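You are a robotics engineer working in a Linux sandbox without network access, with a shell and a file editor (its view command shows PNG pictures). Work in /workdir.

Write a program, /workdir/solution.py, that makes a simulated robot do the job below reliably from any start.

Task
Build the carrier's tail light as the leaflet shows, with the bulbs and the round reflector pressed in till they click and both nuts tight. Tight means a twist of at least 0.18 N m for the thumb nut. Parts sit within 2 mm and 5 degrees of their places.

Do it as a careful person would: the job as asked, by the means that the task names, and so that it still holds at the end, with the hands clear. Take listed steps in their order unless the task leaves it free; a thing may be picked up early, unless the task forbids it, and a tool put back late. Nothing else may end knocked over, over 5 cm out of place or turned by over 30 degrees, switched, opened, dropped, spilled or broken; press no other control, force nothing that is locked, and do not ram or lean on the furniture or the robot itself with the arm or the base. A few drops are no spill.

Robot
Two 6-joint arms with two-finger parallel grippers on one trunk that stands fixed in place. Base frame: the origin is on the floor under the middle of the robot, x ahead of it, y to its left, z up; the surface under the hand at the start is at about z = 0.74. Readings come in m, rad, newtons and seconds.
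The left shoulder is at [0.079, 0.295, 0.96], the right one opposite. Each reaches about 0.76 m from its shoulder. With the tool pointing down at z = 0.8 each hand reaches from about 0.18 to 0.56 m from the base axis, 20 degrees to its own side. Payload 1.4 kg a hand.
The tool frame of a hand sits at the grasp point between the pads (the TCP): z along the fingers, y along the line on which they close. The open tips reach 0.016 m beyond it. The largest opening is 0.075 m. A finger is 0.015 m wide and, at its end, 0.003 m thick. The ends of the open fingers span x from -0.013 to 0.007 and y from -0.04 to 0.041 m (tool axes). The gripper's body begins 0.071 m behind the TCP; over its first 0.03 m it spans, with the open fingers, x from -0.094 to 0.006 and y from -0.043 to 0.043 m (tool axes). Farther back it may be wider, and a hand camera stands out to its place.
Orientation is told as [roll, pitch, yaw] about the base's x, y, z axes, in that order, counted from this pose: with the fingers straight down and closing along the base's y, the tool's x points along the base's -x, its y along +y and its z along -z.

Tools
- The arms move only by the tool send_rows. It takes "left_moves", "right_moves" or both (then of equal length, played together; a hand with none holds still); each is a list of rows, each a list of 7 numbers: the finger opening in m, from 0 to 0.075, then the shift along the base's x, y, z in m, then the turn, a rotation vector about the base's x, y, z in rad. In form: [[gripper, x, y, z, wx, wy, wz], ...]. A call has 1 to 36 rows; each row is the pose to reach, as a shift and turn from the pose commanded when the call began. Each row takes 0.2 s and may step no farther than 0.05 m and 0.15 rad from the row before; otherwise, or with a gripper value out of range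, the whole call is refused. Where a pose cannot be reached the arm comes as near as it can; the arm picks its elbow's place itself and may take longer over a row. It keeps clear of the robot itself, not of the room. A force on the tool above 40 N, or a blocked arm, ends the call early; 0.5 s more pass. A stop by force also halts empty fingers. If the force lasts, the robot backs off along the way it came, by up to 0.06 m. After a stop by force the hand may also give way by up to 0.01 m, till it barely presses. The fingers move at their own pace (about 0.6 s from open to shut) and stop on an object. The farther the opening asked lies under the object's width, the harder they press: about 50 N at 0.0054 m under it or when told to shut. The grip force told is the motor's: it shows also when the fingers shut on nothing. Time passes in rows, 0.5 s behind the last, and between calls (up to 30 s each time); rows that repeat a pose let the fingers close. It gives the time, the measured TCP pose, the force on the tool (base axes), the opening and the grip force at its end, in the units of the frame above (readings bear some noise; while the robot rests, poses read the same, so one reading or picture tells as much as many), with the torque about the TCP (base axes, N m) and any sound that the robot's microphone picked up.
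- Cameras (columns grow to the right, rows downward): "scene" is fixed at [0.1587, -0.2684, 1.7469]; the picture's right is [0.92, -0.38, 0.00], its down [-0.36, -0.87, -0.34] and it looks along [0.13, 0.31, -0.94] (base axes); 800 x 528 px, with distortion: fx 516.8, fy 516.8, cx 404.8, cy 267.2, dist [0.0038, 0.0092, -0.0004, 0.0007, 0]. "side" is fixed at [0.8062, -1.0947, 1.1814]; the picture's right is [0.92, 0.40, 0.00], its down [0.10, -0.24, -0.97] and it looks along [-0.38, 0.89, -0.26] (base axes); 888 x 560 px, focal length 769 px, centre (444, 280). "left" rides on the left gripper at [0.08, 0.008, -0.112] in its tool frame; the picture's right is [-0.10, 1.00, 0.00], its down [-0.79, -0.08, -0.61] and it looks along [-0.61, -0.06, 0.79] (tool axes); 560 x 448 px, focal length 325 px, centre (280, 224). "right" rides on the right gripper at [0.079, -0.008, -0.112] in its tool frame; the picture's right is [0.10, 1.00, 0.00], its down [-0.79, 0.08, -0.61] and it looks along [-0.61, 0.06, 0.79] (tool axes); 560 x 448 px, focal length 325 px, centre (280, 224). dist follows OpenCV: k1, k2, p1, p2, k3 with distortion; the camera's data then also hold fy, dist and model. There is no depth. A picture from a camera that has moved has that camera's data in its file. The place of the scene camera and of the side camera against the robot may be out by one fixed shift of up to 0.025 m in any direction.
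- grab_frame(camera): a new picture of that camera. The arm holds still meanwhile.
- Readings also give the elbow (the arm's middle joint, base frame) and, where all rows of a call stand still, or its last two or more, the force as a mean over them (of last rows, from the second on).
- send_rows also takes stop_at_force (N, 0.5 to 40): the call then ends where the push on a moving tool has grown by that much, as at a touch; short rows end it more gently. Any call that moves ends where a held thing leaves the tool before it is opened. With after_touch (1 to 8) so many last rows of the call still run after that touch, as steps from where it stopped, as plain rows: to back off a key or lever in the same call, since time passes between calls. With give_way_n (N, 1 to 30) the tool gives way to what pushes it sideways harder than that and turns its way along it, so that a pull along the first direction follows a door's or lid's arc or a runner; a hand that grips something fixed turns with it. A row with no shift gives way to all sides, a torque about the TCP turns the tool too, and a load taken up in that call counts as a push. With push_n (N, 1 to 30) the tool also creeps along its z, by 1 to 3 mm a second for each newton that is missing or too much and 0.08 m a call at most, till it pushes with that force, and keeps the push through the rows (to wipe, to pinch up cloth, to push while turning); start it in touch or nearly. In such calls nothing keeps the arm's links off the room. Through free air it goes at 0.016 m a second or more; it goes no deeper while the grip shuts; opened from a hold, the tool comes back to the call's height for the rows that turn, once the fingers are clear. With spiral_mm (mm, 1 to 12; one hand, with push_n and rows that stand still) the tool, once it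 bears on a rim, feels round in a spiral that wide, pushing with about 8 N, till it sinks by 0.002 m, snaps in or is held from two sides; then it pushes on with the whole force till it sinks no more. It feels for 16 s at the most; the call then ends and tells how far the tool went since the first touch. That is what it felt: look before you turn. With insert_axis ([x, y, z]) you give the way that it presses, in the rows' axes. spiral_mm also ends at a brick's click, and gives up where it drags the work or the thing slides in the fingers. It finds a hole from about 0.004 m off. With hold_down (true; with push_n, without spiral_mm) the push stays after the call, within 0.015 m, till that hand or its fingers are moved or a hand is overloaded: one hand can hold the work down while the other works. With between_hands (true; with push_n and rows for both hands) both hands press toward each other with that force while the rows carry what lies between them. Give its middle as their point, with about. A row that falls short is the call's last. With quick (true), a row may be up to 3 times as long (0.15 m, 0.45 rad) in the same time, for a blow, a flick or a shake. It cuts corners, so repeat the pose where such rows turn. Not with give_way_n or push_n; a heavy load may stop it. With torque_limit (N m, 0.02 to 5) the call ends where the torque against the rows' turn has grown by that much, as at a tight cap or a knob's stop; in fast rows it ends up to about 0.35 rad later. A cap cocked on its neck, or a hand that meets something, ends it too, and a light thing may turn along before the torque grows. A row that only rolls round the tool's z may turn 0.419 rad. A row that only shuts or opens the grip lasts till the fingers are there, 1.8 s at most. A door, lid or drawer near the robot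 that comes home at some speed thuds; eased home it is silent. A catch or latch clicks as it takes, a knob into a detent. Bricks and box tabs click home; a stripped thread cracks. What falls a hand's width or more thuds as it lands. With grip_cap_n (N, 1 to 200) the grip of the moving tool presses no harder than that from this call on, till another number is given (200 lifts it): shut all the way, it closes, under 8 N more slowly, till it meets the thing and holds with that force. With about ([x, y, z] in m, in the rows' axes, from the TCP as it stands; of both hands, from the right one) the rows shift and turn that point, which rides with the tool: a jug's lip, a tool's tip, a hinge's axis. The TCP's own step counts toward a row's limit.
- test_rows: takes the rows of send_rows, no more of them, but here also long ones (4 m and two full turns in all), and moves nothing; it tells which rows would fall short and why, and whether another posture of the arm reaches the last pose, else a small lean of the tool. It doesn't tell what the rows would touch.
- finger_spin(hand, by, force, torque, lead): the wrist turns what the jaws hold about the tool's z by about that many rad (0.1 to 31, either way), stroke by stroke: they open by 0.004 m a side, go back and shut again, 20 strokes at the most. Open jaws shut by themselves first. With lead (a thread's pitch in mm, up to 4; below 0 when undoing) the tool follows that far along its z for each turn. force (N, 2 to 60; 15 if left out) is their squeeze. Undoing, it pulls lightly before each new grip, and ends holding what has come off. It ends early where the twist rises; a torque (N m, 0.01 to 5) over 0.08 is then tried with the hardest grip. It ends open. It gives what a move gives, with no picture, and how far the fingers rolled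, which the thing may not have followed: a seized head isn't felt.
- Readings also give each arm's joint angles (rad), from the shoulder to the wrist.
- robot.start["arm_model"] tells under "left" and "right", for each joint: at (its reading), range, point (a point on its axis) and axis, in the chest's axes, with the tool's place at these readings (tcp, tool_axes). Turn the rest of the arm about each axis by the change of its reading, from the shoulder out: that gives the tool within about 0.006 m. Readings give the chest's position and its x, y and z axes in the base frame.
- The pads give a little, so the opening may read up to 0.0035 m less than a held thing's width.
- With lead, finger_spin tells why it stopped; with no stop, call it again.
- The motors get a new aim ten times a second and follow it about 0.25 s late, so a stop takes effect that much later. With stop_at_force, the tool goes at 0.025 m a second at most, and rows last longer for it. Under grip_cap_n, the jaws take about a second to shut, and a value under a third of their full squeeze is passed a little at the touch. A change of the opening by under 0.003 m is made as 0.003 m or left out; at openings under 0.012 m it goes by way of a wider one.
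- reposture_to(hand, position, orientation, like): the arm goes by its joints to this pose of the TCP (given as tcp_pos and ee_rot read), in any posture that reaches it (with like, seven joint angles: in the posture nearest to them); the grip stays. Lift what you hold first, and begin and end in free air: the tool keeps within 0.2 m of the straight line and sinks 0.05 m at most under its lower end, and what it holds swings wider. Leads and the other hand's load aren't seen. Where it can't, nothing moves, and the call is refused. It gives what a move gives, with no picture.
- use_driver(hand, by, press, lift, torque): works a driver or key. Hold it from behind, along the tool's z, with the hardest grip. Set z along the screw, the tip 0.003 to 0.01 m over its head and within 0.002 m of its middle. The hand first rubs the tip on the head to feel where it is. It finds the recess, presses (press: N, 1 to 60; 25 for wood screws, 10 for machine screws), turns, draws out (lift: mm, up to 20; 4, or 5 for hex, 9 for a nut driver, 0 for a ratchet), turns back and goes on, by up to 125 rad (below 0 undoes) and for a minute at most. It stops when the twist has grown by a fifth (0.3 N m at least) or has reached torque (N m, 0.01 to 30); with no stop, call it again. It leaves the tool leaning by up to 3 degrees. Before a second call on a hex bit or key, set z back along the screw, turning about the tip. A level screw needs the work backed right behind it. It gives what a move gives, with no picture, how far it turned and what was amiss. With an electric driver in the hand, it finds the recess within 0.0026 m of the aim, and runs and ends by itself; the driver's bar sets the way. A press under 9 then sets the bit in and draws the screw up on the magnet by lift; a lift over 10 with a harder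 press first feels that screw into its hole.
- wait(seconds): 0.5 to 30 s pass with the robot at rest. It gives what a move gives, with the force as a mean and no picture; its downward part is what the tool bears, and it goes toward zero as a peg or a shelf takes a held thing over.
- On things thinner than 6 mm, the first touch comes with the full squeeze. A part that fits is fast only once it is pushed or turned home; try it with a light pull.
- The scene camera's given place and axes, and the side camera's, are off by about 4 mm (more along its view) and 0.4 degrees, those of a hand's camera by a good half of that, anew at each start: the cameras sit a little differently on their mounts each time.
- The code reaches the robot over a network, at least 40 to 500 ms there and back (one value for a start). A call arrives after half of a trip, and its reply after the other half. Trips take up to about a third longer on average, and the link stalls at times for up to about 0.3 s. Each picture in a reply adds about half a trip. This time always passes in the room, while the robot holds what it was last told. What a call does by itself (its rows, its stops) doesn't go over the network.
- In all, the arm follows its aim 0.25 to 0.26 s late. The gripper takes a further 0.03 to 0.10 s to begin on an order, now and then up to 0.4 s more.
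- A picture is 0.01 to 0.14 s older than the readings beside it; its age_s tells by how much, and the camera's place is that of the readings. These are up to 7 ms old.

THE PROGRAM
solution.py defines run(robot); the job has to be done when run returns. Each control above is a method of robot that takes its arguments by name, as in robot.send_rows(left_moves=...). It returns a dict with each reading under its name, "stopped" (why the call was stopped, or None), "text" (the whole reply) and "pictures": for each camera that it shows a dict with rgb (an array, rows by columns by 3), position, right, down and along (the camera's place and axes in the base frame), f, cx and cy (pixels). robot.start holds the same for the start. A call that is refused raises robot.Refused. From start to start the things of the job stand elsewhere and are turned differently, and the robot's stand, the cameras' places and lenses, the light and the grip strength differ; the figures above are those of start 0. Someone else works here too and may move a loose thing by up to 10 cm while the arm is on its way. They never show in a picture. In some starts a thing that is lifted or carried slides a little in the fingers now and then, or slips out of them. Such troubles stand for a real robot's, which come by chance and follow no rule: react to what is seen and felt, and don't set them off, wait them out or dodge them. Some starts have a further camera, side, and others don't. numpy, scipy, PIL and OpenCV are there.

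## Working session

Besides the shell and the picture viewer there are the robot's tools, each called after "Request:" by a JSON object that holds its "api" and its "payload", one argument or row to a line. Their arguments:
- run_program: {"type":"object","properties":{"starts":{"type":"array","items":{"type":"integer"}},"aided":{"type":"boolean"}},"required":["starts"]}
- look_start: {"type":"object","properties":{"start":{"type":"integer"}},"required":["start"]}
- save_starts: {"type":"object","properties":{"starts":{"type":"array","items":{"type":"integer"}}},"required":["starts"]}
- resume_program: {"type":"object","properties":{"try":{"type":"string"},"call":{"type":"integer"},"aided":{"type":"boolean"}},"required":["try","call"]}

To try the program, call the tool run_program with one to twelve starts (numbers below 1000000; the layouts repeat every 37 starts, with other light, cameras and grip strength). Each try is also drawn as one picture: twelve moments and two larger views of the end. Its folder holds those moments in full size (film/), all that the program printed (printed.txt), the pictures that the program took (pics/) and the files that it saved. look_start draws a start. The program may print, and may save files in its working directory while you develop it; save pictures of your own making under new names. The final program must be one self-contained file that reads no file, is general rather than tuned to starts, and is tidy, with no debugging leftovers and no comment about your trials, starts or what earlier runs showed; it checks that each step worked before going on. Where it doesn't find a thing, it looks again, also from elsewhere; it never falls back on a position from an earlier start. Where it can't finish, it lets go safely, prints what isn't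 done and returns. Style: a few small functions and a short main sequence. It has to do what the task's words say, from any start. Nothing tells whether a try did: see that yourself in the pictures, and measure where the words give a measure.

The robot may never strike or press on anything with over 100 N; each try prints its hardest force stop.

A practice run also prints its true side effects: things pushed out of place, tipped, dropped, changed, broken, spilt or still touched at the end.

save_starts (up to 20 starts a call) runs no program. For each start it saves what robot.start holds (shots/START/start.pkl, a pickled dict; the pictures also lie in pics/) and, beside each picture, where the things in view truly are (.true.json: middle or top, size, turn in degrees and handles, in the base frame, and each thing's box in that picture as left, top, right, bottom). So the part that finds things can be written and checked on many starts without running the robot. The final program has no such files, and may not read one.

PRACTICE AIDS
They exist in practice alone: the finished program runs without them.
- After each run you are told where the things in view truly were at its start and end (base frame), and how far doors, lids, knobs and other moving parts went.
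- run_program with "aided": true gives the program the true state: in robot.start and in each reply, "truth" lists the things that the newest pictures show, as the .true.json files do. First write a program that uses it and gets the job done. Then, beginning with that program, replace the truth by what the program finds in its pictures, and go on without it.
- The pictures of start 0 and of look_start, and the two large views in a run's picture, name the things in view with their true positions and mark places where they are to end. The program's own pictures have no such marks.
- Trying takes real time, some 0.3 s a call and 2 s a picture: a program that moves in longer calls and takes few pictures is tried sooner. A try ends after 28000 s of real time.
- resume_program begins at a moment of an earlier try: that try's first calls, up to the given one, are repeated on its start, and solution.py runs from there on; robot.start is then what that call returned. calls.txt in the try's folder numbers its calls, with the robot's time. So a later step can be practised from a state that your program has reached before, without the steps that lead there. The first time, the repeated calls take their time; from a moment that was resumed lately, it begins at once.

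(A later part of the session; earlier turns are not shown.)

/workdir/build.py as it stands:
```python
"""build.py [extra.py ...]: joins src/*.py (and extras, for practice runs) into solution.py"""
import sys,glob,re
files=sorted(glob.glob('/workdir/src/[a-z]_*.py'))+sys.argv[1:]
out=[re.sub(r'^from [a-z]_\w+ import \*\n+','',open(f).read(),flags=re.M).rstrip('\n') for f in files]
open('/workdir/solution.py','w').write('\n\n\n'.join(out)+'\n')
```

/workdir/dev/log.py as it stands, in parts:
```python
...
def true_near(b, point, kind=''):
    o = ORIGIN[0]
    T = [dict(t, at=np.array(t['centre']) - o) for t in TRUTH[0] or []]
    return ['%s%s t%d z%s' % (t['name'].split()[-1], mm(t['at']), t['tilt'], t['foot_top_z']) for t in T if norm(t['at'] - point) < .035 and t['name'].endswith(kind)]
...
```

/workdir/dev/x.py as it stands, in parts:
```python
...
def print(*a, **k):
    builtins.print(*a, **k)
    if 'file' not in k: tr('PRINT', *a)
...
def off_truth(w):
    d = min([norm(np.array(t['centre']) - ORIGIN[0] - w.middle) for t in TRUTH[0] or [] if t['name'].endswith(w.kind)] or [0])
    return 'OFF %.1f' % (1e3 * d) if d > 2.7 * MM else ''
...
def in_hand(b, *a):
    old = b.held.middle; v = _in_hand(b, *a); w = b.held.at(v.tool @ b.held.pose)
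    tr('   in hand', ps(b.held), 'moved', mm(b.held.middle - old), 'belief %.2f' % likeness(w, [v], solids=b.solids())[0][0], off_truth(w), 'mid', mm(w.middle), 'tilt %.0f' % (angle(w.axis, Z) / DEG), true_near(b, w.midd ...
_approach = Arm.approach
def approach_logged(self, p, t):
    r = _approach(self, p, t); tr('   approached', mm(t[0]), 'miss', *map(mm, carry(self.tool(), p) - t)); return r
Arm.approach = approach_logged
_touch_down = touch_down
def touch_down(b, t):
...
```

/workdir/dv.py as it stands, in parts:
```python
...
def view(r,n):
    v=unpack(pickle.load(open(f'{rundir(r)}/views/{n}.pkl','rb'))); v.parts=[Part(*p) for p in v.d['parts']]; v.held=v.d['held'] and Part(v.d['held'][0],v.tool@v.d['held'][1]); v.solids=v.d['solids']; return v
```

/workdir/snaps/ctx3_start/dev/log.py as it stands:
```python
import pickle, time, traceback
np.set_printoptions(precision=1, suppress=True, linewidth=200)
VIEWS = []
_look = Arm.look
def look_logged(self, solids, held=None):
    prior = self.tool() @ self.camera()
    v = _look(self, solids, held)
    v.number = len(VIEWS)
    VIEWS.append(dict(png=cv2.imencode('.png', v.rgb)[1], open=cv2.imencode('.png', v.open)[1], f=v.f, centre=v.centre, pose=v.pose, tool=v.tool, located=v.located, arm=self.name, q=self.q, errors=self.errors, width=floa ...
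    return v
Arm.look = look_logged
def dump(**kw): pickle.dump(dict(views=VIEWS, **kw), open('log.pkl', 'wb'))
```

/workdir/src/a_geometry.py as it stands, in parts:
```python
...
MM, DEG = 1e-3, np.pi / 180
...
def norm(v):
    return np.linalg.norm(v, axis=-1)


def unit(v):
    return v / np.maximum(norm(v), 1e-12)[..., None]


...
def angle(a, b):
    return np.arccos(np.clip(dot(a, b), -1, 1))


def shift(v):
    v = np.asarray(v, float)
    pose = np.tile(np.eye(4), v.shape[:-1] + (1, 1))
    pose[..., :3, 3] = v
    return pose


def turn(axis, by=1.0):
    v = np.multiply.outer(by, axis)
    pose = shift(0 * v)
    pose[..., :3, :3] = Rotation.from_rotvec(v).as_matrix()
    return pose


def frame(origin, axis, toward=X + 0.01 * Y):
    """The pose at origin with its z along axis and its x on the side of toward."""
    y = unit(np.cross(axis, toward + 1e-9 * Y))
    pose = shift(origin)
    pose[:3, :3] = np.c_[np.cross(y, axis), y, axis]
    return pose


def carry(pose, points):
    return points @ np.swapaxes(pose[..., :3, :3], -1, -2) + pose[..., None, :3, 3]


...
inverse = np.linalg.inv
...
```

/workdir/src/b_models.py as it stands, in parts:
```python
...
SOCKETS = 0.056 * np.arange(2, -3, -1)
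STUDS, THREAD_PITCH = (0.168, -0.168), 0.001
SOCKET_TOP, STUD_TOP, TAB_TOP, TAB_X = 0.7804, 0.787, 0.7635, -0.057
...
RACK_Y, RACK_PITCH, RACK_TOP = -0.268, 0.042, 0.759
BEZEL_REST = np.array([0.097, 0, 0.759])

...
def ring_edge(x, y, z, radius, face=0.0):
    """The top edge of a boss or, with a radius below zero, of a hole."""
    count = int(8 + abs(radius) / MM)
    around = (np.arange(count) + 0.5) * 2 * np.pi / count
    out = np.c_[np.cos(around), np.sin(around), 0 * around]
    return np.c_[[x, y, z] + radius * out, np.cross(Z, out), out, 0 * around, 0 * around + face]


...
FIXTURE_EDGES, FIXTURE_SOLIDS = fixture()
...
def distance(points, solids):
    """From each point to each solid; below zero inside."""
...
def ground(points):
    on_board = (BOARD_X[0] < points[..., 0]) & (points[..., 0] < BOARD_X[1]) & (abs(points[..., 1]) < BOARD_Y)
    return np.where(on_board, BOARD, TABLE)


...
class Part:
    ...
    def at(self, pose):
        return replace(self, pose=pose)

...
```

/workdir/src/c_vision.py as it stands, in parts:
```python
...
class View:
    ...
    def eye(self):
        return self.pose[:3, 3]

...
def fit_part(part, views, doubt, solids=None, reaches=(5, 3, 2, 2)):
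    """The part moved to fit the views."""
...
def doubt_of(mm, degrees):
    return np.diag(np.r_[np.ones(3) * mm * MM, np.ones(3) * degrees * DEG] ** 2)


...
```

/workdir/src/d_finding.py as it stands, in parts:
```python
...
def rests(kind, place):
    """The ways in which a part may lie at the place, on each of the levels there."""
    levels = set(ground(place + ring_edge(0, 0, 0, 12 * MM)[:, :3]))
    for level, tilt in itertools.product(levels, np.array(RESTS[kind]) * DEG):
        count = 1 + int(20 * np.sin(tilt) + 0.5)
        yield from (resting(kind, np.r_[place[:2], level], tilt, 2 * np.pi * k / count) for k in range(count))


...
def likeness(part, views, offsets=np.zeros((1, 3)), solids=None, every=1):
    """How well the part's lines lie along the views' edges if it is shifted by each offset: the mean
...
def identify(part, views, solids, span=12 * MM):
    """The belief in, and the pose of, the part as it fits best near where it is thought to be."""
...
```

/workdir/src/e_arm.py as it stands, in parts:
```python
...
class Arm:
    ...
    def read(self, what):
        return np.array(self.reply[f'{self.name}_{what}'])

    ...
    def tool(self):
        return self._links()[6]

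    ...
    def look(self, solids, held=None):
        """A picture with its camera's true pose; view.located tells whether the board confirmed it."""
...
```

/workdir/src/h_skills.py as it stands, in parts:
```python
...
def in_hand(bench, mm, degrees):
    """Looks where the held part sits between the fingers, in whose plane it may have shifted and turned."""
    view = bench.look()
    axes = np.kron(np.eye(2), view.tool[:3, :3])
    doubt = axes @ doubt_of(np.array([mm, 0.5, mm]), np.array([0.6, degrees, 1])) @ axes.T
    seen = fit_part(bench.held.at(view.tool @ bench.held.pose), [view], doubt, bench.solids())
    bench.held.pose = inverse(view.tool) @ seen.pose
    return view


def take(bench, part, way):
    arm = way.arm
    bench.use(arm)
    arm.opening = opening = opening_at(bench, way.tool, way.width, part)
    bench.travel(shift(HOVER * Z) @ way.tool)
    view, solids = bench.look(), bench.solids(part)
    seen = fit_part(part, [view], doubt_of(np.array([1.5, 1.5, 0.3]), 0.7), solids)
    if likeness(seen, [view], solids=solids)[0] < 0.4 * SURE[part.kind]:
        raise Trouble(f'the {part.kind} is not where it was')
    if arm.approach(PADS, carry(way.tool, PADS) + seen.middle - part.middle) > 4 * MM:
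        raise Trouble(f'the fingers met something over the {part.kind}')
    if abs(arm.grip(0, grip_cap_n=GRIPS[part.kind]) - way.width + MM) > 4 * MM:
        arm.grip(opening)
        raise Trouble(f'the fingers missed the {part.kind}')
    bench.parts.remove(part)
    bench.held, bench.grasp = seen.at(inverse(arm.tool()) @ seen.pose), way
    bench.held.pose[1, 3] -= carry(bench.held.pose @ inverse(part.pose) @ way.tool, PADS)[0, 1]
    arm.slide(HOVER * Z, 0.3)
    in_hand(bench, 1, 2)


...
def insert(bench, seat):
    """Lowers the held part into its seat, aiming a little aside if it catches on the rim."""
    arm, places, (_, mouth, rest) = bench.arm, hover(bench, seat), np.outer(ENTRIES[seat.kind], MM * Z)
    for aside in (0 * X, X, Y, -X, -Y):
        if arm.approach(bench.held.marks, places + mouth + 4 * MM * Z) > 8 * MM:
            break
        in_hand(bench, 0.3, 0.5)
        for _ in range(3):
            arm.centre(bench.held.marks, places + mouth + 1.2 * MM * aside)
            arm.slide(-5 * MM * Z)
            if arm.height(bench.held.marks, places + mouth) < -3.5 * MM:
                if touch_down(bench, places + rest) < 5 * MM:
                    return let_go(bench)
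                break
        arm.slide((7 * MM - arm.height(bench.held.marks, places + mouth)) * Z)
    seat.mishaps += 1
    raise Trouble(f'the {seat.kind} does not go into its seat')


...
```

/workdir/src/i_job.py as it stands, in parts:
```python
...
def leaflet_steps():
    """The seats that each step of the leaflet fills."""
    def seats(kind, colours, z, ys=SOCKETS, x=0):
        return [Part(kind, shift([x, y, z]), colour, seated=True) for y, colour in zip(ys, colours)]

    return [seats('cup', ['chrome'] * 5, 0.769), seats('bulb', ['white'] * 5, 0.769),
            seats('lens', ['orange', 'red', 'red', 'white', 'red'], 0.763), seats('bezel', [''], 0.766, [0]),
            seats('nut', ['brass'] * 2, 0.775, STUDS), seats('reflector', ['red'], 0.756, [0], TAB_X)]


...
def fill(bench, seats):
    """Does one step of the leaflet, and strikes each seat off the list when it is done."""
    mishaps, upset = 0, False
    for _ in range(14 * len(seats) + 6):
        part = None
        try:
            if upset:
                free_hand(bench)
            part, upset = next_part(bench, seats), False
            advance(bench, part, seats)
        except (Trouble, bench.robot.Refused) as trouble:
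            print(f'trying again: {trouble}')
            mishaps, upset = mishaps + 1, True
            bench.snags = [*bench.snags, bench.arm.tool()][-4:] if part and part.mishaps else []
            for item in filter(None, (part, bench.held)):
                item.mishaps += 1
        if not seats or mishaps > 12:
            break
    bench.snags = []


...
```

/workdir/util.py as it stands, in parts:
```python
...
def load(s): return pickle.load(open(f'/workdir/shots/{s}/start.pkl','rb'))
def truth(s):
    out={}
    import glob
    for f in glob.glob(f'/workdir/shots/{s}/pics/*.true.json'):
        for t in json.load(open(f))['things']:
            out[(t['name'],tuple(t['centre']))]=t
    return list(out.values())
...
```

```bash
cd /workdir && cat dv.py show.py tmp/h1.py; ./py - <<'E'
from dv import *
for n in (71,73,75):
    v=view('028_start7',n)
    print([t for t in v.d['truth'] if t['name'].endswith('cup') and t['centre'][2]>.785])
E
./py show.py 028_start7 -h35 -n400 71 73 108 123
```

```text
"""offline helpers for logs written by dev/log.py"""
import sys,glob,pickle,time; sys.path[:0]=['/workdir/src']
from util import save,truth,load
from util import grid as sheet
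import importlib,os
for f in sorted(glob.glob('/workdir/src/[a-z]_*.py')): globals().update(vars(importlib.import_module(os.path.basename(f)[:-3])))
__name__='dv'
np.set_printoptions(precision=1,suppress=True,linewidth=200)
def unpack(d):
    v=View(dict(rgb=cv2.imdecode(d['png'],1),f=d['f'],cx=d['centre'][0]+.5,cy=d['centre'][1]+.5),d['pose']); v.open=cv2.imdecode(d['open'],0); v.d=d; v.tool=d['tool']; v.located=d['located']; return v
def log(run): return pickle.load(open(f'/workdir/runs/{run}/log.pkl','rb'))
def dots(im,uv,c=(0,255,0),r=1.):
    for u in uv:
        if abs(u).max()<1e4: cv2.circle(im,tuple((u*8).round().astype(int)),int(8*r),c,-1,cv2.LINE_AA,3)
    return im
def close(v,c,half,parts=(),n=240,label='',fix=False):
    m=v.pixels(c); sc=n/(2*half*v.f/norm(v.eye-c)); A=np.array([[sc,0,n/2-sc*m[0]],[0,sc,n/2-sc*m[1]]]); im=cv2.warpAffine(v.rgb,A,(n,n),flags=cv2.INTER_CUBIC)
    if fix: dots(im,v.pixels(fixture_lines(v,FIXTURE_SOLIDS)[0])@A[:,:2].T+A[:,2],(255,0,255),1.2)
    for p,col in zip(parts,[(0,255,0),(0,200,255),(255,255,0)]*9): dots(im,v.pixels(p.lines(v.eye)[0])@A[:,:2].T+A[:,2],col,1.2)
    cv2.putText(im,str(label),(2,14),0,.45,(0,255,255)); return im
RUNS={0:'006_start0',**{s:f'007_start{s}' for s in (1,6,13,19,20,26,27,29,33,34,36)}}
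def survey_views(s):
    D=log(RUNS[s])['views']; bad={19:(5,6,7),6:(15,)}.get(s,())
    return [unpack(d) for k,d in enumerate(D) if d['located'] and k not in (0,9)+bad]
def true_parts(s):
    T=truth(s%37); o=np.array([t['centre'] for t in T if t['name']=='lens bezel'][0])*[1,1,0]-[.097,0,0]
    return [dict(t,kind=t['name'].split()[-1],at=np.array(t['centre'])-o) for t in T]
def mosaic(V,z=.757,res=.001):
    xs=np.arange(.33,-.27,-res); ys=np.arange(.45,-.45,-res)
    P=np.stack(np.meshgrid(xs,ys,[z],indexing='ij'),-1)[:,:,0]
    best=np.full(P.shape[:2],-9.); M=np.zeros(P.shape,np.uint8)
    for v in V:
        uv=v.pixels(P).astype(np.float32); ok=v.sample(v.open,uv)>0
        sc=np.where(ok,unit(v.eye-P)[...,2],-9); im=cv2.remap(v.rgb,uv,None,cv2.INTER_LINEAR)
        M[sc>best]=im[sc>best]; best=np.maximum(best,sc)
    return M
def close_cases(starts=(37,38,50,56,66,71,73)):
    for s in starts:
        L=log(f'008_start{s}'); T=true_parts(s); P=[Part(*p) for p in L['parts']]
        for kind,colour,mid,nums in L['pairs']:
            V=[unpack(L['views'][k]) for k in nums]
            if len(V)<2: continue
            t=min([t for t in T if t['kind']==kind] or [None],key=lambda t:t and norm(t['at']-mid))
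            colour=colour or {'cup':'chrome','bulb':'white'}[kind]
            yield s,kind,colour,mid,V,np.array([*FIXTURE_SOLIDS,*[p.solid() for p in P if norm(p.middle-mid)>.001]]),t
def rundir(r): return sorted(glob.glob(f'/workdir/runs/{int(r):03d}_*'))[0] if str(r).isdigit() else sorted(glob.glob(f'/workdir/runs/*{r}'))[-1]
def view(r,n):
    v=unpack(pickle.load(open(f'{rundir(r)}/views/{n}.pkl','rb'))); v.parts=[Part(*p) for p in v.d['parts']]; v.held=v.d['held'] and Part(v.d['held'][0],v.tool@v.d['held'][1]); v.solids=v.d['solids']; return v
"""show.py RUN [-r] [-hHALF_MM] [-nPX] [-cCOLS] N... : zoom round the TCP (or whole with -h0), models overlaid unless -r"""
from dv import *
a=sys.argv[2:]; o={x[1]:x[2:] for x in a if x[0]=='-'}; half=float(o.get('h',50))*MM; n=int(o.get('n',330)); ims=[]
for k in [x for x in a if x[0]!='-']:
    v=view(sys.argv[1],k); P=[] if 'r' in o else [p for p in [v.held] if p]+v.parts
    c=np.array(eval(o['p']))*MM if 'p' in o else carry(v.tool,float(o.get('z',20))*MM*Z)[0]
    if half: ims.append(close(v,c,half,P,n,k,'r' not in o))
    else:
        im=v.rgb.copy()
        for p in P: dots(im,v.pixels(p.lines(v.eye)[0]))
        if 'r' not in o: dots(im,v.pixels(fixture_lines(v,v.solids)[0]),(255,0,255))
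        cv2.putText(im,k,(2,14),0,.45,(0,255,255)); ims.append(im)
save('/workdir/tmp/show.png',sheet(ims,min(len(ims),int(o.get('c',4 if half else 2)))))
from dv import *
import re
for run in sys.argv[1:]:
    d=rundir(run); T=open(d+'/trace.txt').read().split('\n'); print('==',run)
    o=None; last=None; row=''
    for k,l in enumerate(T):
        m=re.match(r' #(\d+) look',l)
        if m: n=int(m[1])
        if l.startswith('PLAN'): print(row); row=l.split('[')[0][5:]+' '+re.search(r'lean (\S+)',l)[1]+':'; last=None
        if 'touched down' in l: row+=' |B|' if 'BLOCKED' in l else ' |T|'
        if 'in hand' in l:
            D=pickle.load(open(f'{d}/views/{n}.pkl','rb'))
            if o is None:
                s=int(run.split('start')[1]); o=np.array([t['centre'] for t in truth(s%37) if t['name']=='lens bezel'][0])*[1,1,0]-[.097,0,0]
            kind=D['held'][0]; tool=D['tool']
            c=[np.array(t['centre'])-o for t in D['truth'] if t['name'].endswith(kind)]
            if not c: continue
            c=min(c,key=lambda c:norm(c-tool[:3,3])); p=carry(inverse(tool),c)[0]
            if row.count('|B|')<1: row+=' %d%s%s'%(n,np.round((p-(last if last is not None else Part(*D['held']).middle))*1e3).astype(int),'S' if 'SLID' in l else '')
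            last=p
    print(row)
[{'name': 'reflector cup', 'centre': [0.285, 0.286, 0.791], 'size': [0.038, 0.036, 0.022], 'yaw': 179.0, 'tilt': 1, 'foot_top_z': [0.779, 0.802]}]
[{'name': 'reflector cup', 'centre': [0.373, 0.132, 0.801], 'size': [0.038, 0.036, 0.022], 'yaw': 150.0, 'tilt': 0, 'foot_top_z': [0.79, 0.812]}]
[{'name': 'reflector cup', 'centre': [0.373, 0.131, 0.801], 'size': [0.038, 0.036, 0.022], 'yaw': 150.0, 'tilt': 3, 'foot_top_z': [0.789, 0.813]}]
```

View /workdir/tmp/show.png

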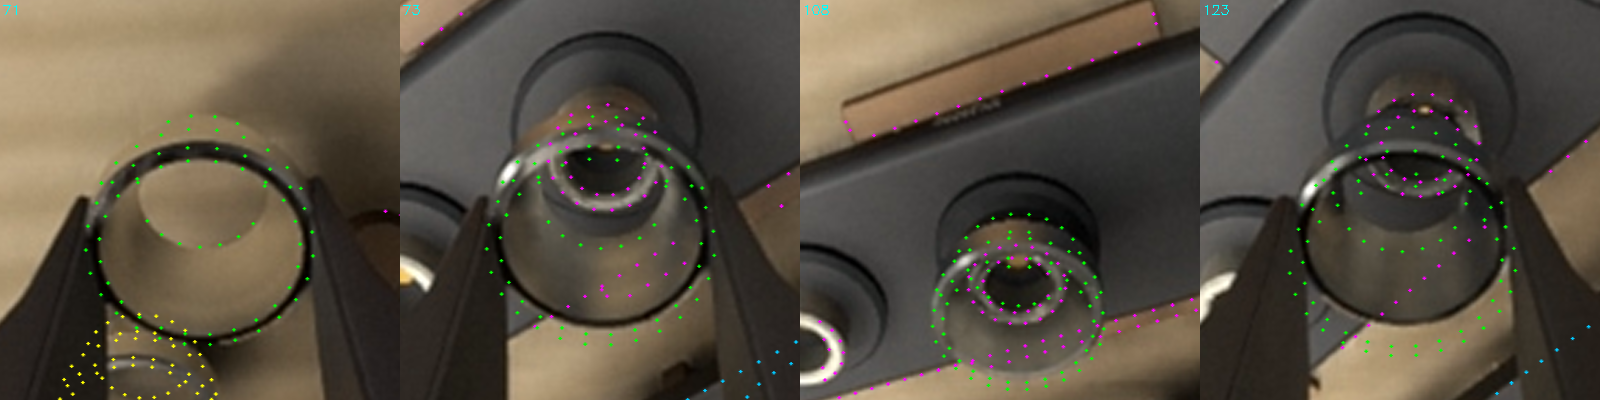

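```bash
cd /workdir && cat > tmp/s1.py <<'E'
from dv import *
import re
def cases():
    for d in sorted(glob.glob('/workdir/runs/02[0-9]_*')+glob.glob('/workdir/runs/01[5-9]_*')):
        run=os.path.basename(d); s=int(run.split('start')[1])
        o=np.array([t['centre'] for t in truth(s%37) if t['name']=='lens bezel'][0])*[1,1,0]-[.097,0,0]
        for f in sorted(glob.glob(d+'/views/*.pkl'),key=lambda f:int(os.path.basename(f)[:-4])):
            D=pickle.load(open(f,'rb'))
            if not D['held'] or not D.get('truth') or not D['located']: continue
            kind=D['held'][0]; w=Part(kind,D['tool']@D['held'][1])
            c=[(np.array(t['centre'])-o,t) for t in D['truth'] if t['name'].endswith(kind)]
            if not c: continue
            c,t=min(c,key=lambda c:norm(c[0]-w.middle))
            if norm(c-w.middle)<.02: yield run,int(os.path.basename(f)[:-4]),kind,c,t['tilt'],norm(c-w.middle),angle(w.axis,Z)/DEG
if __name__=='__main__' or 1:
    C=list(cases()); pickle.dump(C,open('tmp/held.pkl','wb'))
    import collections
    print(collections.Counter((c[2],c[5]<.002 and abs(c[4]-c[6])<4) for c in C))
E
./py tmp/s1.py
```

```text
Counter({('bulb', np.True_): 156, ('bulb', np.False_): 78, ('cup', np.True_): 75, ('cup', np.False_): 42, ('lens', np.True_): 16, ('nut', np.True_): 12, ('reflector', np.True_): 3, ('lens', np.False_): 2, ('bezel', np.True_): 2})
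```

```bash
cd /workdir && cat > tmp/s2.py <<'E'
from dv import *
C=[c for c in pickle.load(open('tmp/held.pkl','rb')) if c[5]<.002 and abs(c[4]-c[6])<4]
rng=np.random.default_rng(0)
def est(v,held,mm=1,degrees=2):
    axes=np.kron(np.eye(2),v.tool[:3,:3])
    doubt=axes@doubt_of(np.array([mm,.5,mm]),np.array([.6,degrees,1]))@axes.T
    y=v.tool[:3,1]; fall=unit(y*y[2]-Z)
    out=[]
    for s in np.arange(0,11,2)*MM:
        p=fit_part(held.at(shift(s*fall)@held.pose),[v],doubt,v.solids,(3,2,2))
        out.append((likeness(p,[v],solids=v.solids)[0][0],p))
    return out
R=[]
for run,n,kind,c,tilt,_,_ in C[::2]:
    v=view(run,n); w=v.held; y=v.tool[:3,1]; fall=unit(y*y[2]-Z)
    for s in (0,5):
        pad=carry(v.tool,12*MM*Z)[0]
        prior=w.at(shift(-s*MM*fall+rng.normal(0,.3*MM,3))@shift(pad)@turn(y,rng.normal(0,.7+.5*s)*DEG)@shift(-pad)@w.pose)
        o=est(v,prior)
        R.append((run,n,kind,s,[x[0] for x in o],[x[1].middle-w.middle for x in o],[angle(x[1].axis,w.axis)/DEG for x in o],angle(unit(w.middle-v.eye),fall)/DEG))
pickle.dump(R,open('tmp/s2.pkl','wb'))
for margin in (0,.03,.06,.1):
  print('margin',margin)
  for kind in ('cup','bulb','lens','nut','reflector','bezel'):
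    for s in (0,5):
        e=[]
        for r in R:
            if r[2]==kind and r[3]==s:
                k=np.argmax(np.array(r[4])-margin*np.array([0,.5,1,1,1.2,1.5])); e.append((norm(r[5][k])*1e3,r[6][k]))
        e=np.array(e)
        if len(e): print('  ',kind,s,len(e),'pos med %.1f >2.5: %d max %.1f'%(np.median(e[:,0]),(e[:,0]>2.5).sum(),e[:,0].max()),'ang med %.1f >4: %d'%(np.median(e[:,1]),(e[:,1]>4).sum()))
E
time ./py tmp/s2.py
```

```text
margin 0
   cup 0 37 pos med 0.4 >2.5: 3 max 4.4 ang med 0.4 >4: 0
   cup 5 37 pos med 0.8 >2.5: 3 max 5.9 ang med 0.6 >4: 3
   bulb 0 79 pos med 0.6 >2.5: 8 max 10.6 ang med 0.6 >4: 0
   bulb 5 79 pos med 1.2 >2.5: 16 max 6.3 ang med 0.7 >4: 3
   lens 0 7 pos med 0.6 >2.5: 0 max 1.2 ang med 0.5 >4: 0
   lens 5 7 pos med 0.7 >2.5: 0 max 2.2 ang med 0.9 >4: 1
   nut 0 6 pos med 0.2 >2.5: 1 max 2.8 ang med 0.7 >4: 0
   nut 5 6 pos med 1.5 >2.5: 0 max 2.3 ang med 2.0 >4: 1
   reflector 0 2 pos med 0.4 >2.5: 0 max 0.4 ang med 0.2 >4: 0
   reflector 5 2 pos med 0.4 >2.5: 0 max 0.5 ang med 0.3 >4: 0
   bezel 0 1 pos med 0.1 >2.5: 0 max 0.1 ang med 0.0 >4: 0
   bezel 5 1 pos med 0.2 >2.5: 0 max 0.2 ang med 0.0 >4: 0
margin 0.03
   cup 0 37 pos med 0.3 >2.5: 0 max 1.3 ang med 0.4 >4: 0
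   cup 5 37 pos med 0.8 >2.5: 4 max 5.9 ang med 0.6 >4: 3
   bulb 0 79 pos med 0.4 >2.5: 4 max 10.6 ang med 0.5 >4: 0
   bulb 5 79 pos med 1.6 >2.5: 18 max 6.3 ang med 0.7 >4: 2
   lens 0 7 pos med 0.6 >2.5: 0 max 1.2 ang med 0.5 >4: 0
   lens 5 7 pos med 0.7 >2.5: 0 max 2.2 ang med 0.9 >4: 1
   nut 0 6 pos med 0.2 >2.5: 0 max 0.6 ang med 0.7 >4: 0
   nut 5 6 pos med 1.5 >2.5: 1 max 3.1 ang med 2.4 >4: 1
   reflector 0 2 pos med 0.4 >2.5: 0 max 0.4 ang med 0.2 >4: 0
   reflector 5 2 pos med 0.4 >2.5: 0 max 0.5 ang med 0.3 >4: 0
   bezel 0 1 pos med 0.1 >2.5: 0 max 0.1 ang med 0.0 >4: 0
   bezel 5 1 pos med 0.2 >2.5: 0 max 0.2 ang med 0.0 >4: 0
margin 0.06
   cup 0 37 pos med 0.3 >2.5: 0 max 1.3 ang med 0.3 >4: 0
   cup 5 37 pos med 0.8 >2.5: 5 max 5.9 ang med 0.6 >4: 3
   bulb 0 79 pos med 0.4 >2.5: 2 max 9.6 ang med 0.5 >4: 0
   bulb 5 79 pos med 1.9 >2.5: 20 max 6.3 ang med 0.8 >4: 2
   lens 0 7 pos med 0.6 >2.5: 0 max 1.2 ang med 0.5 >4: 0
   lens 5 7 pos med 0.7 >2.5: 1 max 3.1 ang med 0.9 >4: 1
   nut 0 6 pos med 0.2 >2.5: 0 max 0.6 ang med 0.7 >4: 0
   nut 5 6 pos med 1.5 >2.5: 1 max 3.1 ang med 2.4 >4: 1
   reflector 0 2 pos med 0.4 >2.5: 0 max 0.4 ang med 0.2 >4: 0
   reflector 5 2 pos med 0.4 >2.5: 0 max 0.5 ang med 0.3 >4: 0
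   bezel 0 1 pos med 0.1 >2.5: 0 max 0.1 ang med 0.0 >4: 0
   bezel 5 1 pos med 0.2 >2.5: 0 max 0.2 ang med 0.0 >4: 0
margin 0.1
   cup 0 37 pos med 0.3 >2.5: 0 max 1.3 ang med 0.3 >4: 0
   cup 5 37 pos med 0.8 >2.5: 6 max 5.9 ang med 0.8 >4: 3
   bulb 0 79 pos med 0.4 >2.5: 2 max 8.9 ang med 0.5 >4: 0
   bulb 5 79 pos med 2.2 >2.5: 27 max 6.2 ang med 1.0 >4: 2
   lens 0 7 pos med 0.6 >2.5: 0 max 1.2 ang med 0.5 >4: 0
   lens 5 7 pos med 0.7 >2.5: 1 max 3.1 ang med 0.9 >4: 1
   nut 0 6 pos med 0.2 >2.5: 0 max 0.6 ang med 0.7 >4: 0
   nut 5 6 pos med 1.9 >2.5: 1 max 3.1 ang med 2.7 >4: 1
   reflector 0 2 pos med 0.4 >2.5: 0 max 0.4 ang med 0.2 >4: 0
   reflector 5 2 pos med 0.4 >2.5: 0 max 0.5 ang med 0.3 >4: 0
   bezel 0 1 pos med 0.1 >2.5: 0 max 0.1 ang med 0.0 >4: 0
   bezel 5 1 pos med 0.2 >2.5: 0 max 0.2 ang med 0.0 >4: 0
real	0m10.730s
user	0m9.992s
sys	0m0.808s
```

```bash
cd /workdir && ./py - <<'E'
from dv import *
R=pickle.load(open('tmp/s2.pkl','rb'))
np.set_printoptions(precision=2)
for r in R:
    k=np.argmax(np.array(r[4])-.04*np.array([0,.5,1,1,1.2,1.5]))
    if norm(r[5][k])>.0025 or r[6][k]>4: print(r[0],r[1],r[2],r[3],'sight %.0f'%r[7],np.array(r[4]),k,(r[5][k]*1e3).round(1),'%.1f'%r[6][k])
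E
```

```text
015_start0 67 cup 5 sight 32 [0.37 0.37 0.28 0.29 0.4  0.39] 0 [-0.6  0.2  4.1] 3.7
015_start0 188 cup 5 sight 7 [0.2  0.16 0.19 0.16 0.11 0.08] 0 [-0.3  0.5  5.8] 3.7
015_start0 290 bulb 5 sight 6 [0.44 0.5  0.47 0.51 0.5  0.48] 1 [-0.2 -0.3  2.5] 1.6
018_start0 231 bulb 5 sight 27 [0.3  0.26 0.26 0.26 0.26 0.28] 0 [0.7 0.3 5. ] 3.3
018_start0 296 bulb 5 sight 33 [0.14 0.4  0.41 0.32 0.32 0.1 ] 1 [ 1.3 -0.4  2.2] 0.1
018_start0 503 bulb 5 sight 78 [0.26 0.24 0.45 0.36 0.16 0.11] 2 [-0.1  0.1  0. ] 6.4
018_start0 675 bulb 5 sight 33 [0.1  0.03 0.13 0.13 0.16 0.23] 5 [-1.9 -1.6 -5.9] 1.7
019_start0 945 lens 5 sight 31 [0.24 0.37 0.39 0.35 0.28 0.3 ] 1 [-0.6 -1.6  2.6] 7.8
022_start0 1064 nut 5 sight 31 [-0.02  0.56  0.56  0.57  0.53  0.49] 1 [-1.8 -0.6  2.5] 3.2
025_start0 1237 nut 5 sight 31 [0.24 0.27 0.34 0.25 0.2  0.05] 2 [0.5 0.1 1.1] 7.5
026_start2 174 cup 5 sight 32 [0.3  0.33 0.3  0.33 0.28 0.19] 1 [0.3 0.5 2.3] 7.9
026_start2 220 cup 5 sight 55 [0.13 0.28 0.26 0.18 0.19 0.18] 1 [-0.8  0.2  2.4] 4.4
026_start2 477 bulb 5 sight 31 [0.13 0.12 0.29 0.27 0.38 0.08] 4 [ 1.1 -0.6 -2.5] 1.4
026_start2 621 bulb 5 sight 31 [0.03 0.59 0.57 0.53 0.47 0.24] 1 [-1.3 -0.1  2.4] 0.6
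026_start2 796 bulb 5 sight 4 [0.55 0.54 0.54 0.52 0.51 0.48] 0 [-0.5  0.5  3.7] 2.4
026_start3 311 cup 5 sight 80 [0.35 0.08 0.34 0.27 0.02 0.03] 0 [0.4 0.4 4.4] 3.1
026_start3 487 bulb 0 sight 33 [ 0.18  0.13 -0.    0.02  0.31  0.33] 5 [ -0.   -0.2 -10.6] 0.8
026_start3 732 bulb 5 sight 32 [-0.01  0.34  0.34  0.32  0.3   0.15] 1 [-1.2 -0.5  2.2] 0.4
026_start3 746 bulb 5 sight 33 [0.15 0.34 0.31 0.29 0.07 0.1 ] 1 [-1.   0.7  2.4] 4.1
026_start3 1047 bulb 5 sight 5 [0.26 0.47 0.47 0.47 0.52 0.44] 4 [ 0.5 -0.3 -3.4] 1.2
026_start3 1344 bulb 5 sight 32 [0.11 0.37 0.37 0.36 0.33 0.24] 1 [-1.3 -0.3  2.2] 0.9
026_start3 1574 bulb 5 sight 7 [0.44 0.44 0.48 0.45 0.46 0.4 ] 0 [-0.3 -0.5  4.6] 0.5
026_start3 1640 bulb 5 sight 31 [0.31 0.33 0.34 0.34 0.05 0.12] 0 [-0.9 -0.3  4.3] 1.6
026_start3 1752 bulb 5 sight 32 [0.33 0.44 0.44 0.42 0.17 0.19] 1 [-0.5 -1.2  2.2] 0.4
026_start3 1938 bulb 0 sight 36 [0.38 0.38 0.42 0.2  0.23 0.26] 2 [ 1.1 -1.4 -2.8] 0.8
026_start3 2119 bulb 5 sight 30 [0.3  0.33 0.35 0.28 0.12 0.1 ] 1 [-0.8 -0.7  2.3] 1.0
026_start4 392 cup 5 sight 34 [0.14 0.22 0.31 0.41 0.3  0.29] 3 [-0.2  0.1 -0.8] 4.1
026_start4 521 bulb 5 sight 3 [0.63 0.64 0.55 0.58 0.54 0.49] 0 [ 0.8 -0.4  4.1] 0.9
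026_start4 572 bulb 0 sight 32 [0.15 0.2  0.1  0.2  0.19 0.26] 5 [ -0.3  -0.6 -10.2] 0.8
026_start4 572 bulb 5 sight 32 [0.18 0.16 0.25 0.23 0.27 0.05] 4 [ 1.5  0.6 -2.4] 2.8
026_start4 663 bulb 5 sight 31 [0.55 0.55 0.49 0.07 0.15 0.14] 0 [-0.3  0.2  4.1] 0.3
026_start4 811 bulb 0 sight 36 [0.11 0.09 0.1  0.13 0.23 0.25] 5 [-0.7  0.5 -9.5] 1.3
026_start4 811 bulb 5 sight 36 [0.31 0.38 0.37 0.09 0.1  0.07] 1 [-0.1  0.2  2.7] 0.1
```

```bash
cd /workdir && ./py - <<'E'
import re
def sub(f,a,b):
    s=open(f).read(); assert s.count(a)==1,(f,a,s.count(a)); open(f,'w').write(s.replace(a,b))
sub('src/h_skills.py','''    """Looks where the held part sits between the fingers, in whose plane it may have shifted and turned."""
    view = bench.look()
    axes = np.kron(np.eye(2), view.tool[:3, :3])
    doubt = axes @ doubt_of(np.array([mm, 0.5, mm]), np.array([0.6, degrees, 1])) @ axes.T
    seen = fit_part(bench.held.at(view.tool @ bench.held.pose), [view], doubt, bench.solids())
    bench.held.pose = inverse(view.tool) @ seen.pose
    return view
''','''    """Looks where the held part sits between the fingers, in whose plane it may have shifted, turned or slid down."""
    view, solids, options = bench.look(), bench.solids(), []
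    across = view.tool[:3, 1]
    plane = frame(0 * X, unit(across * across[2] - Z), across)[:3, :3]
    axes = np.kron(np.eye(2), plane)
    for slid in range(0, 9, 2):
        doubt = doubt_of(np.array([0.5, mm, 1 if slid else mm]), np.array([degrees + slid / 3, 0.6, 1]))
        guess = bench.held.at(shift(slid * MM * plane[:, 2]) @ view.tool @ bench.held.pose)
        seen = fit_part(guess, [view], axes @ doubt @ axes.T, solids, (3, 2, 2))
        options.append((likeness(seen, [view], solids=solids)[0][0] - 0.02 * np.sqrt(slid), seen))
    bench.held.pose = inverse(view.tool) @ max(options, key=lambda option: option[0])[1].pose
    return view
''')
s=open('src/h_skills.py').read()
s=s.replace('in_hand(bench, 1, 2)','in_hand(bench, 0.6, 2)').replace('places + rest) < 5 * MM','places + rest) < 7 * MM')
open('src/h_skills.py','w').write(s)
sub('src/b_models.py','''BEZEL_REST = np''','''# Where the foot of each kind of part is when it is home, from left to right.
SEATS = {'cup': [(0, y, 0.769) for y in SOCKETS], 'bulb': [(0, y, 0.769) for y in SOCKETS],
         'lens': [(0, y, 0.763) for y in SOCKETS], 'bezel': [(0, 0, 0.766)], 'nut': [(0, y, 0.775) for y in STUDS],
         'reflector': [(TAB_X, 0, 0.756)]}
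BEZEL_REST = np''')
sub('src/d_finding.py','''    """The ways in which a part may lie at the place, on each of the levels there."""
    levels = set(ground(place + ring_edge(0, 0, 0, 12 * MM)[:, :3]))
''','''    """The ways in which a part may lie at the place: on each of the levels there, or in a seat."""
    yield from (Part(kind, shift(seat)) for seat in SEATS[kind] if norm((place - seat)[:2]) < 0.02)
    under = FIXTURE_SOLIDS[distance(place * [1, 1, 0], FIXTURE_SOLIDS) < 0]
    levels = {*ground(place + ring_edge(0, 0, 0, 12 * MM)[:, :3]), *under[under[:, 2] > 0.01, 6]}
''')
sub('src/i_job.py','''    def seats(kind, colours, z, ys=SOCKETS, x=0):
        return [Part(kind, shift([x, y, z]), colour, seated=True) for y, colour in zip(ys, colours)]

    return [seats('cup', ['chrome'] * 5, 0.769), seats('bulb', ['white'] * 5, 0.769),
            seats('lens', ['orange', 'red', 'red', 'white', 'red'], 0.763), seats('bezel', [''], 0.766, [0]),
            seats('nut', ['brass'] * 2, 0.775, STUDS), seats('reflector', ['red'], 0.756, [0], TAB_X)]
''','''    steps = [('cup', ['chrome'] * 5), ('bulb', ['white'] * 5), ('lens', ['orange', 'red', 'red', 'white', 'red']),
             ('bezel', ['']), ('nut', ['brass'] * 2), ('reflector', ['red'])]
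    return [[Part(kind, shift(place), colour, seated=True) for place, colour in zip(SEATS[kind], colours)]
            for kind, colours in steps]
''')
sub('dev/x.py','''true_near(b, w.middle, w.kind)); return v''','''true_near(b, w.middle, w.kind))
    if CHEAT and off_truth(w):
        c = min([np.array(t['centre']) - ORIGIN[0] for t in TRUTH[0] if t['name'].endswith(w.kind)], key=lambda c: norm(c - w.middle))
        if norm(c - w.middle) < .015: b.held.pose = inverse(v.tool) @ shift(c - w.middle) @ w.pose
    return v
CHEAT = True''')
sub('src/i_job.py','mishaps > 12','mishaps > 20')
E
cat > tmp/s3.py <<'E'
from dv import *
V=[view('028_start7',n) for n in (106,108)]
p=Part('cup',shift([0,.1124,.7739]),'chrome')
s,q=identify(p,V,FIXTURE_SOLIDS); print(s,q.middle*1e3,angle(q.axis,Z)/DEG)
class B: pass
for n in (71,73,123):
    v=view('028_start7',n); b=B(); b.look=lambda:v; b.solids=lambda:v.solids; b.held=Part(*v.d['held']); o=b.held.middle; in_hand(b,.6,2); print(n,(b.held.middle-o)*1e3,carry(v.tool,b.held.middle)*1e3,angle(v.tool[:3,:3]@b.held.axis,Z)/DEG)
E
./py tmp/s3.py
```

```text
0.4555813953488372 [  0.8 112.2 780.5] 0.02072275348007903
71 [-0.   0.2 -0. ] [[-87.9 266.4 791.3]] 1.5726721300796331
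73 [-1.1 -0.   5.6] [[  0.2 111.5 800.4]] 0.4894993902799451
123 [0.4 0.4 5.8] [[ -1.2  -3.8 800.4]] 0.8506255664230531
```

```bash
cd /workdir && ./py build.py dev/log.py dev/x.py && free -m
```

```text
               total        used        free      shared  buff/cache   available
Mem:            3984         393        3403          13         417        3590
Swap:              0           0           0
```

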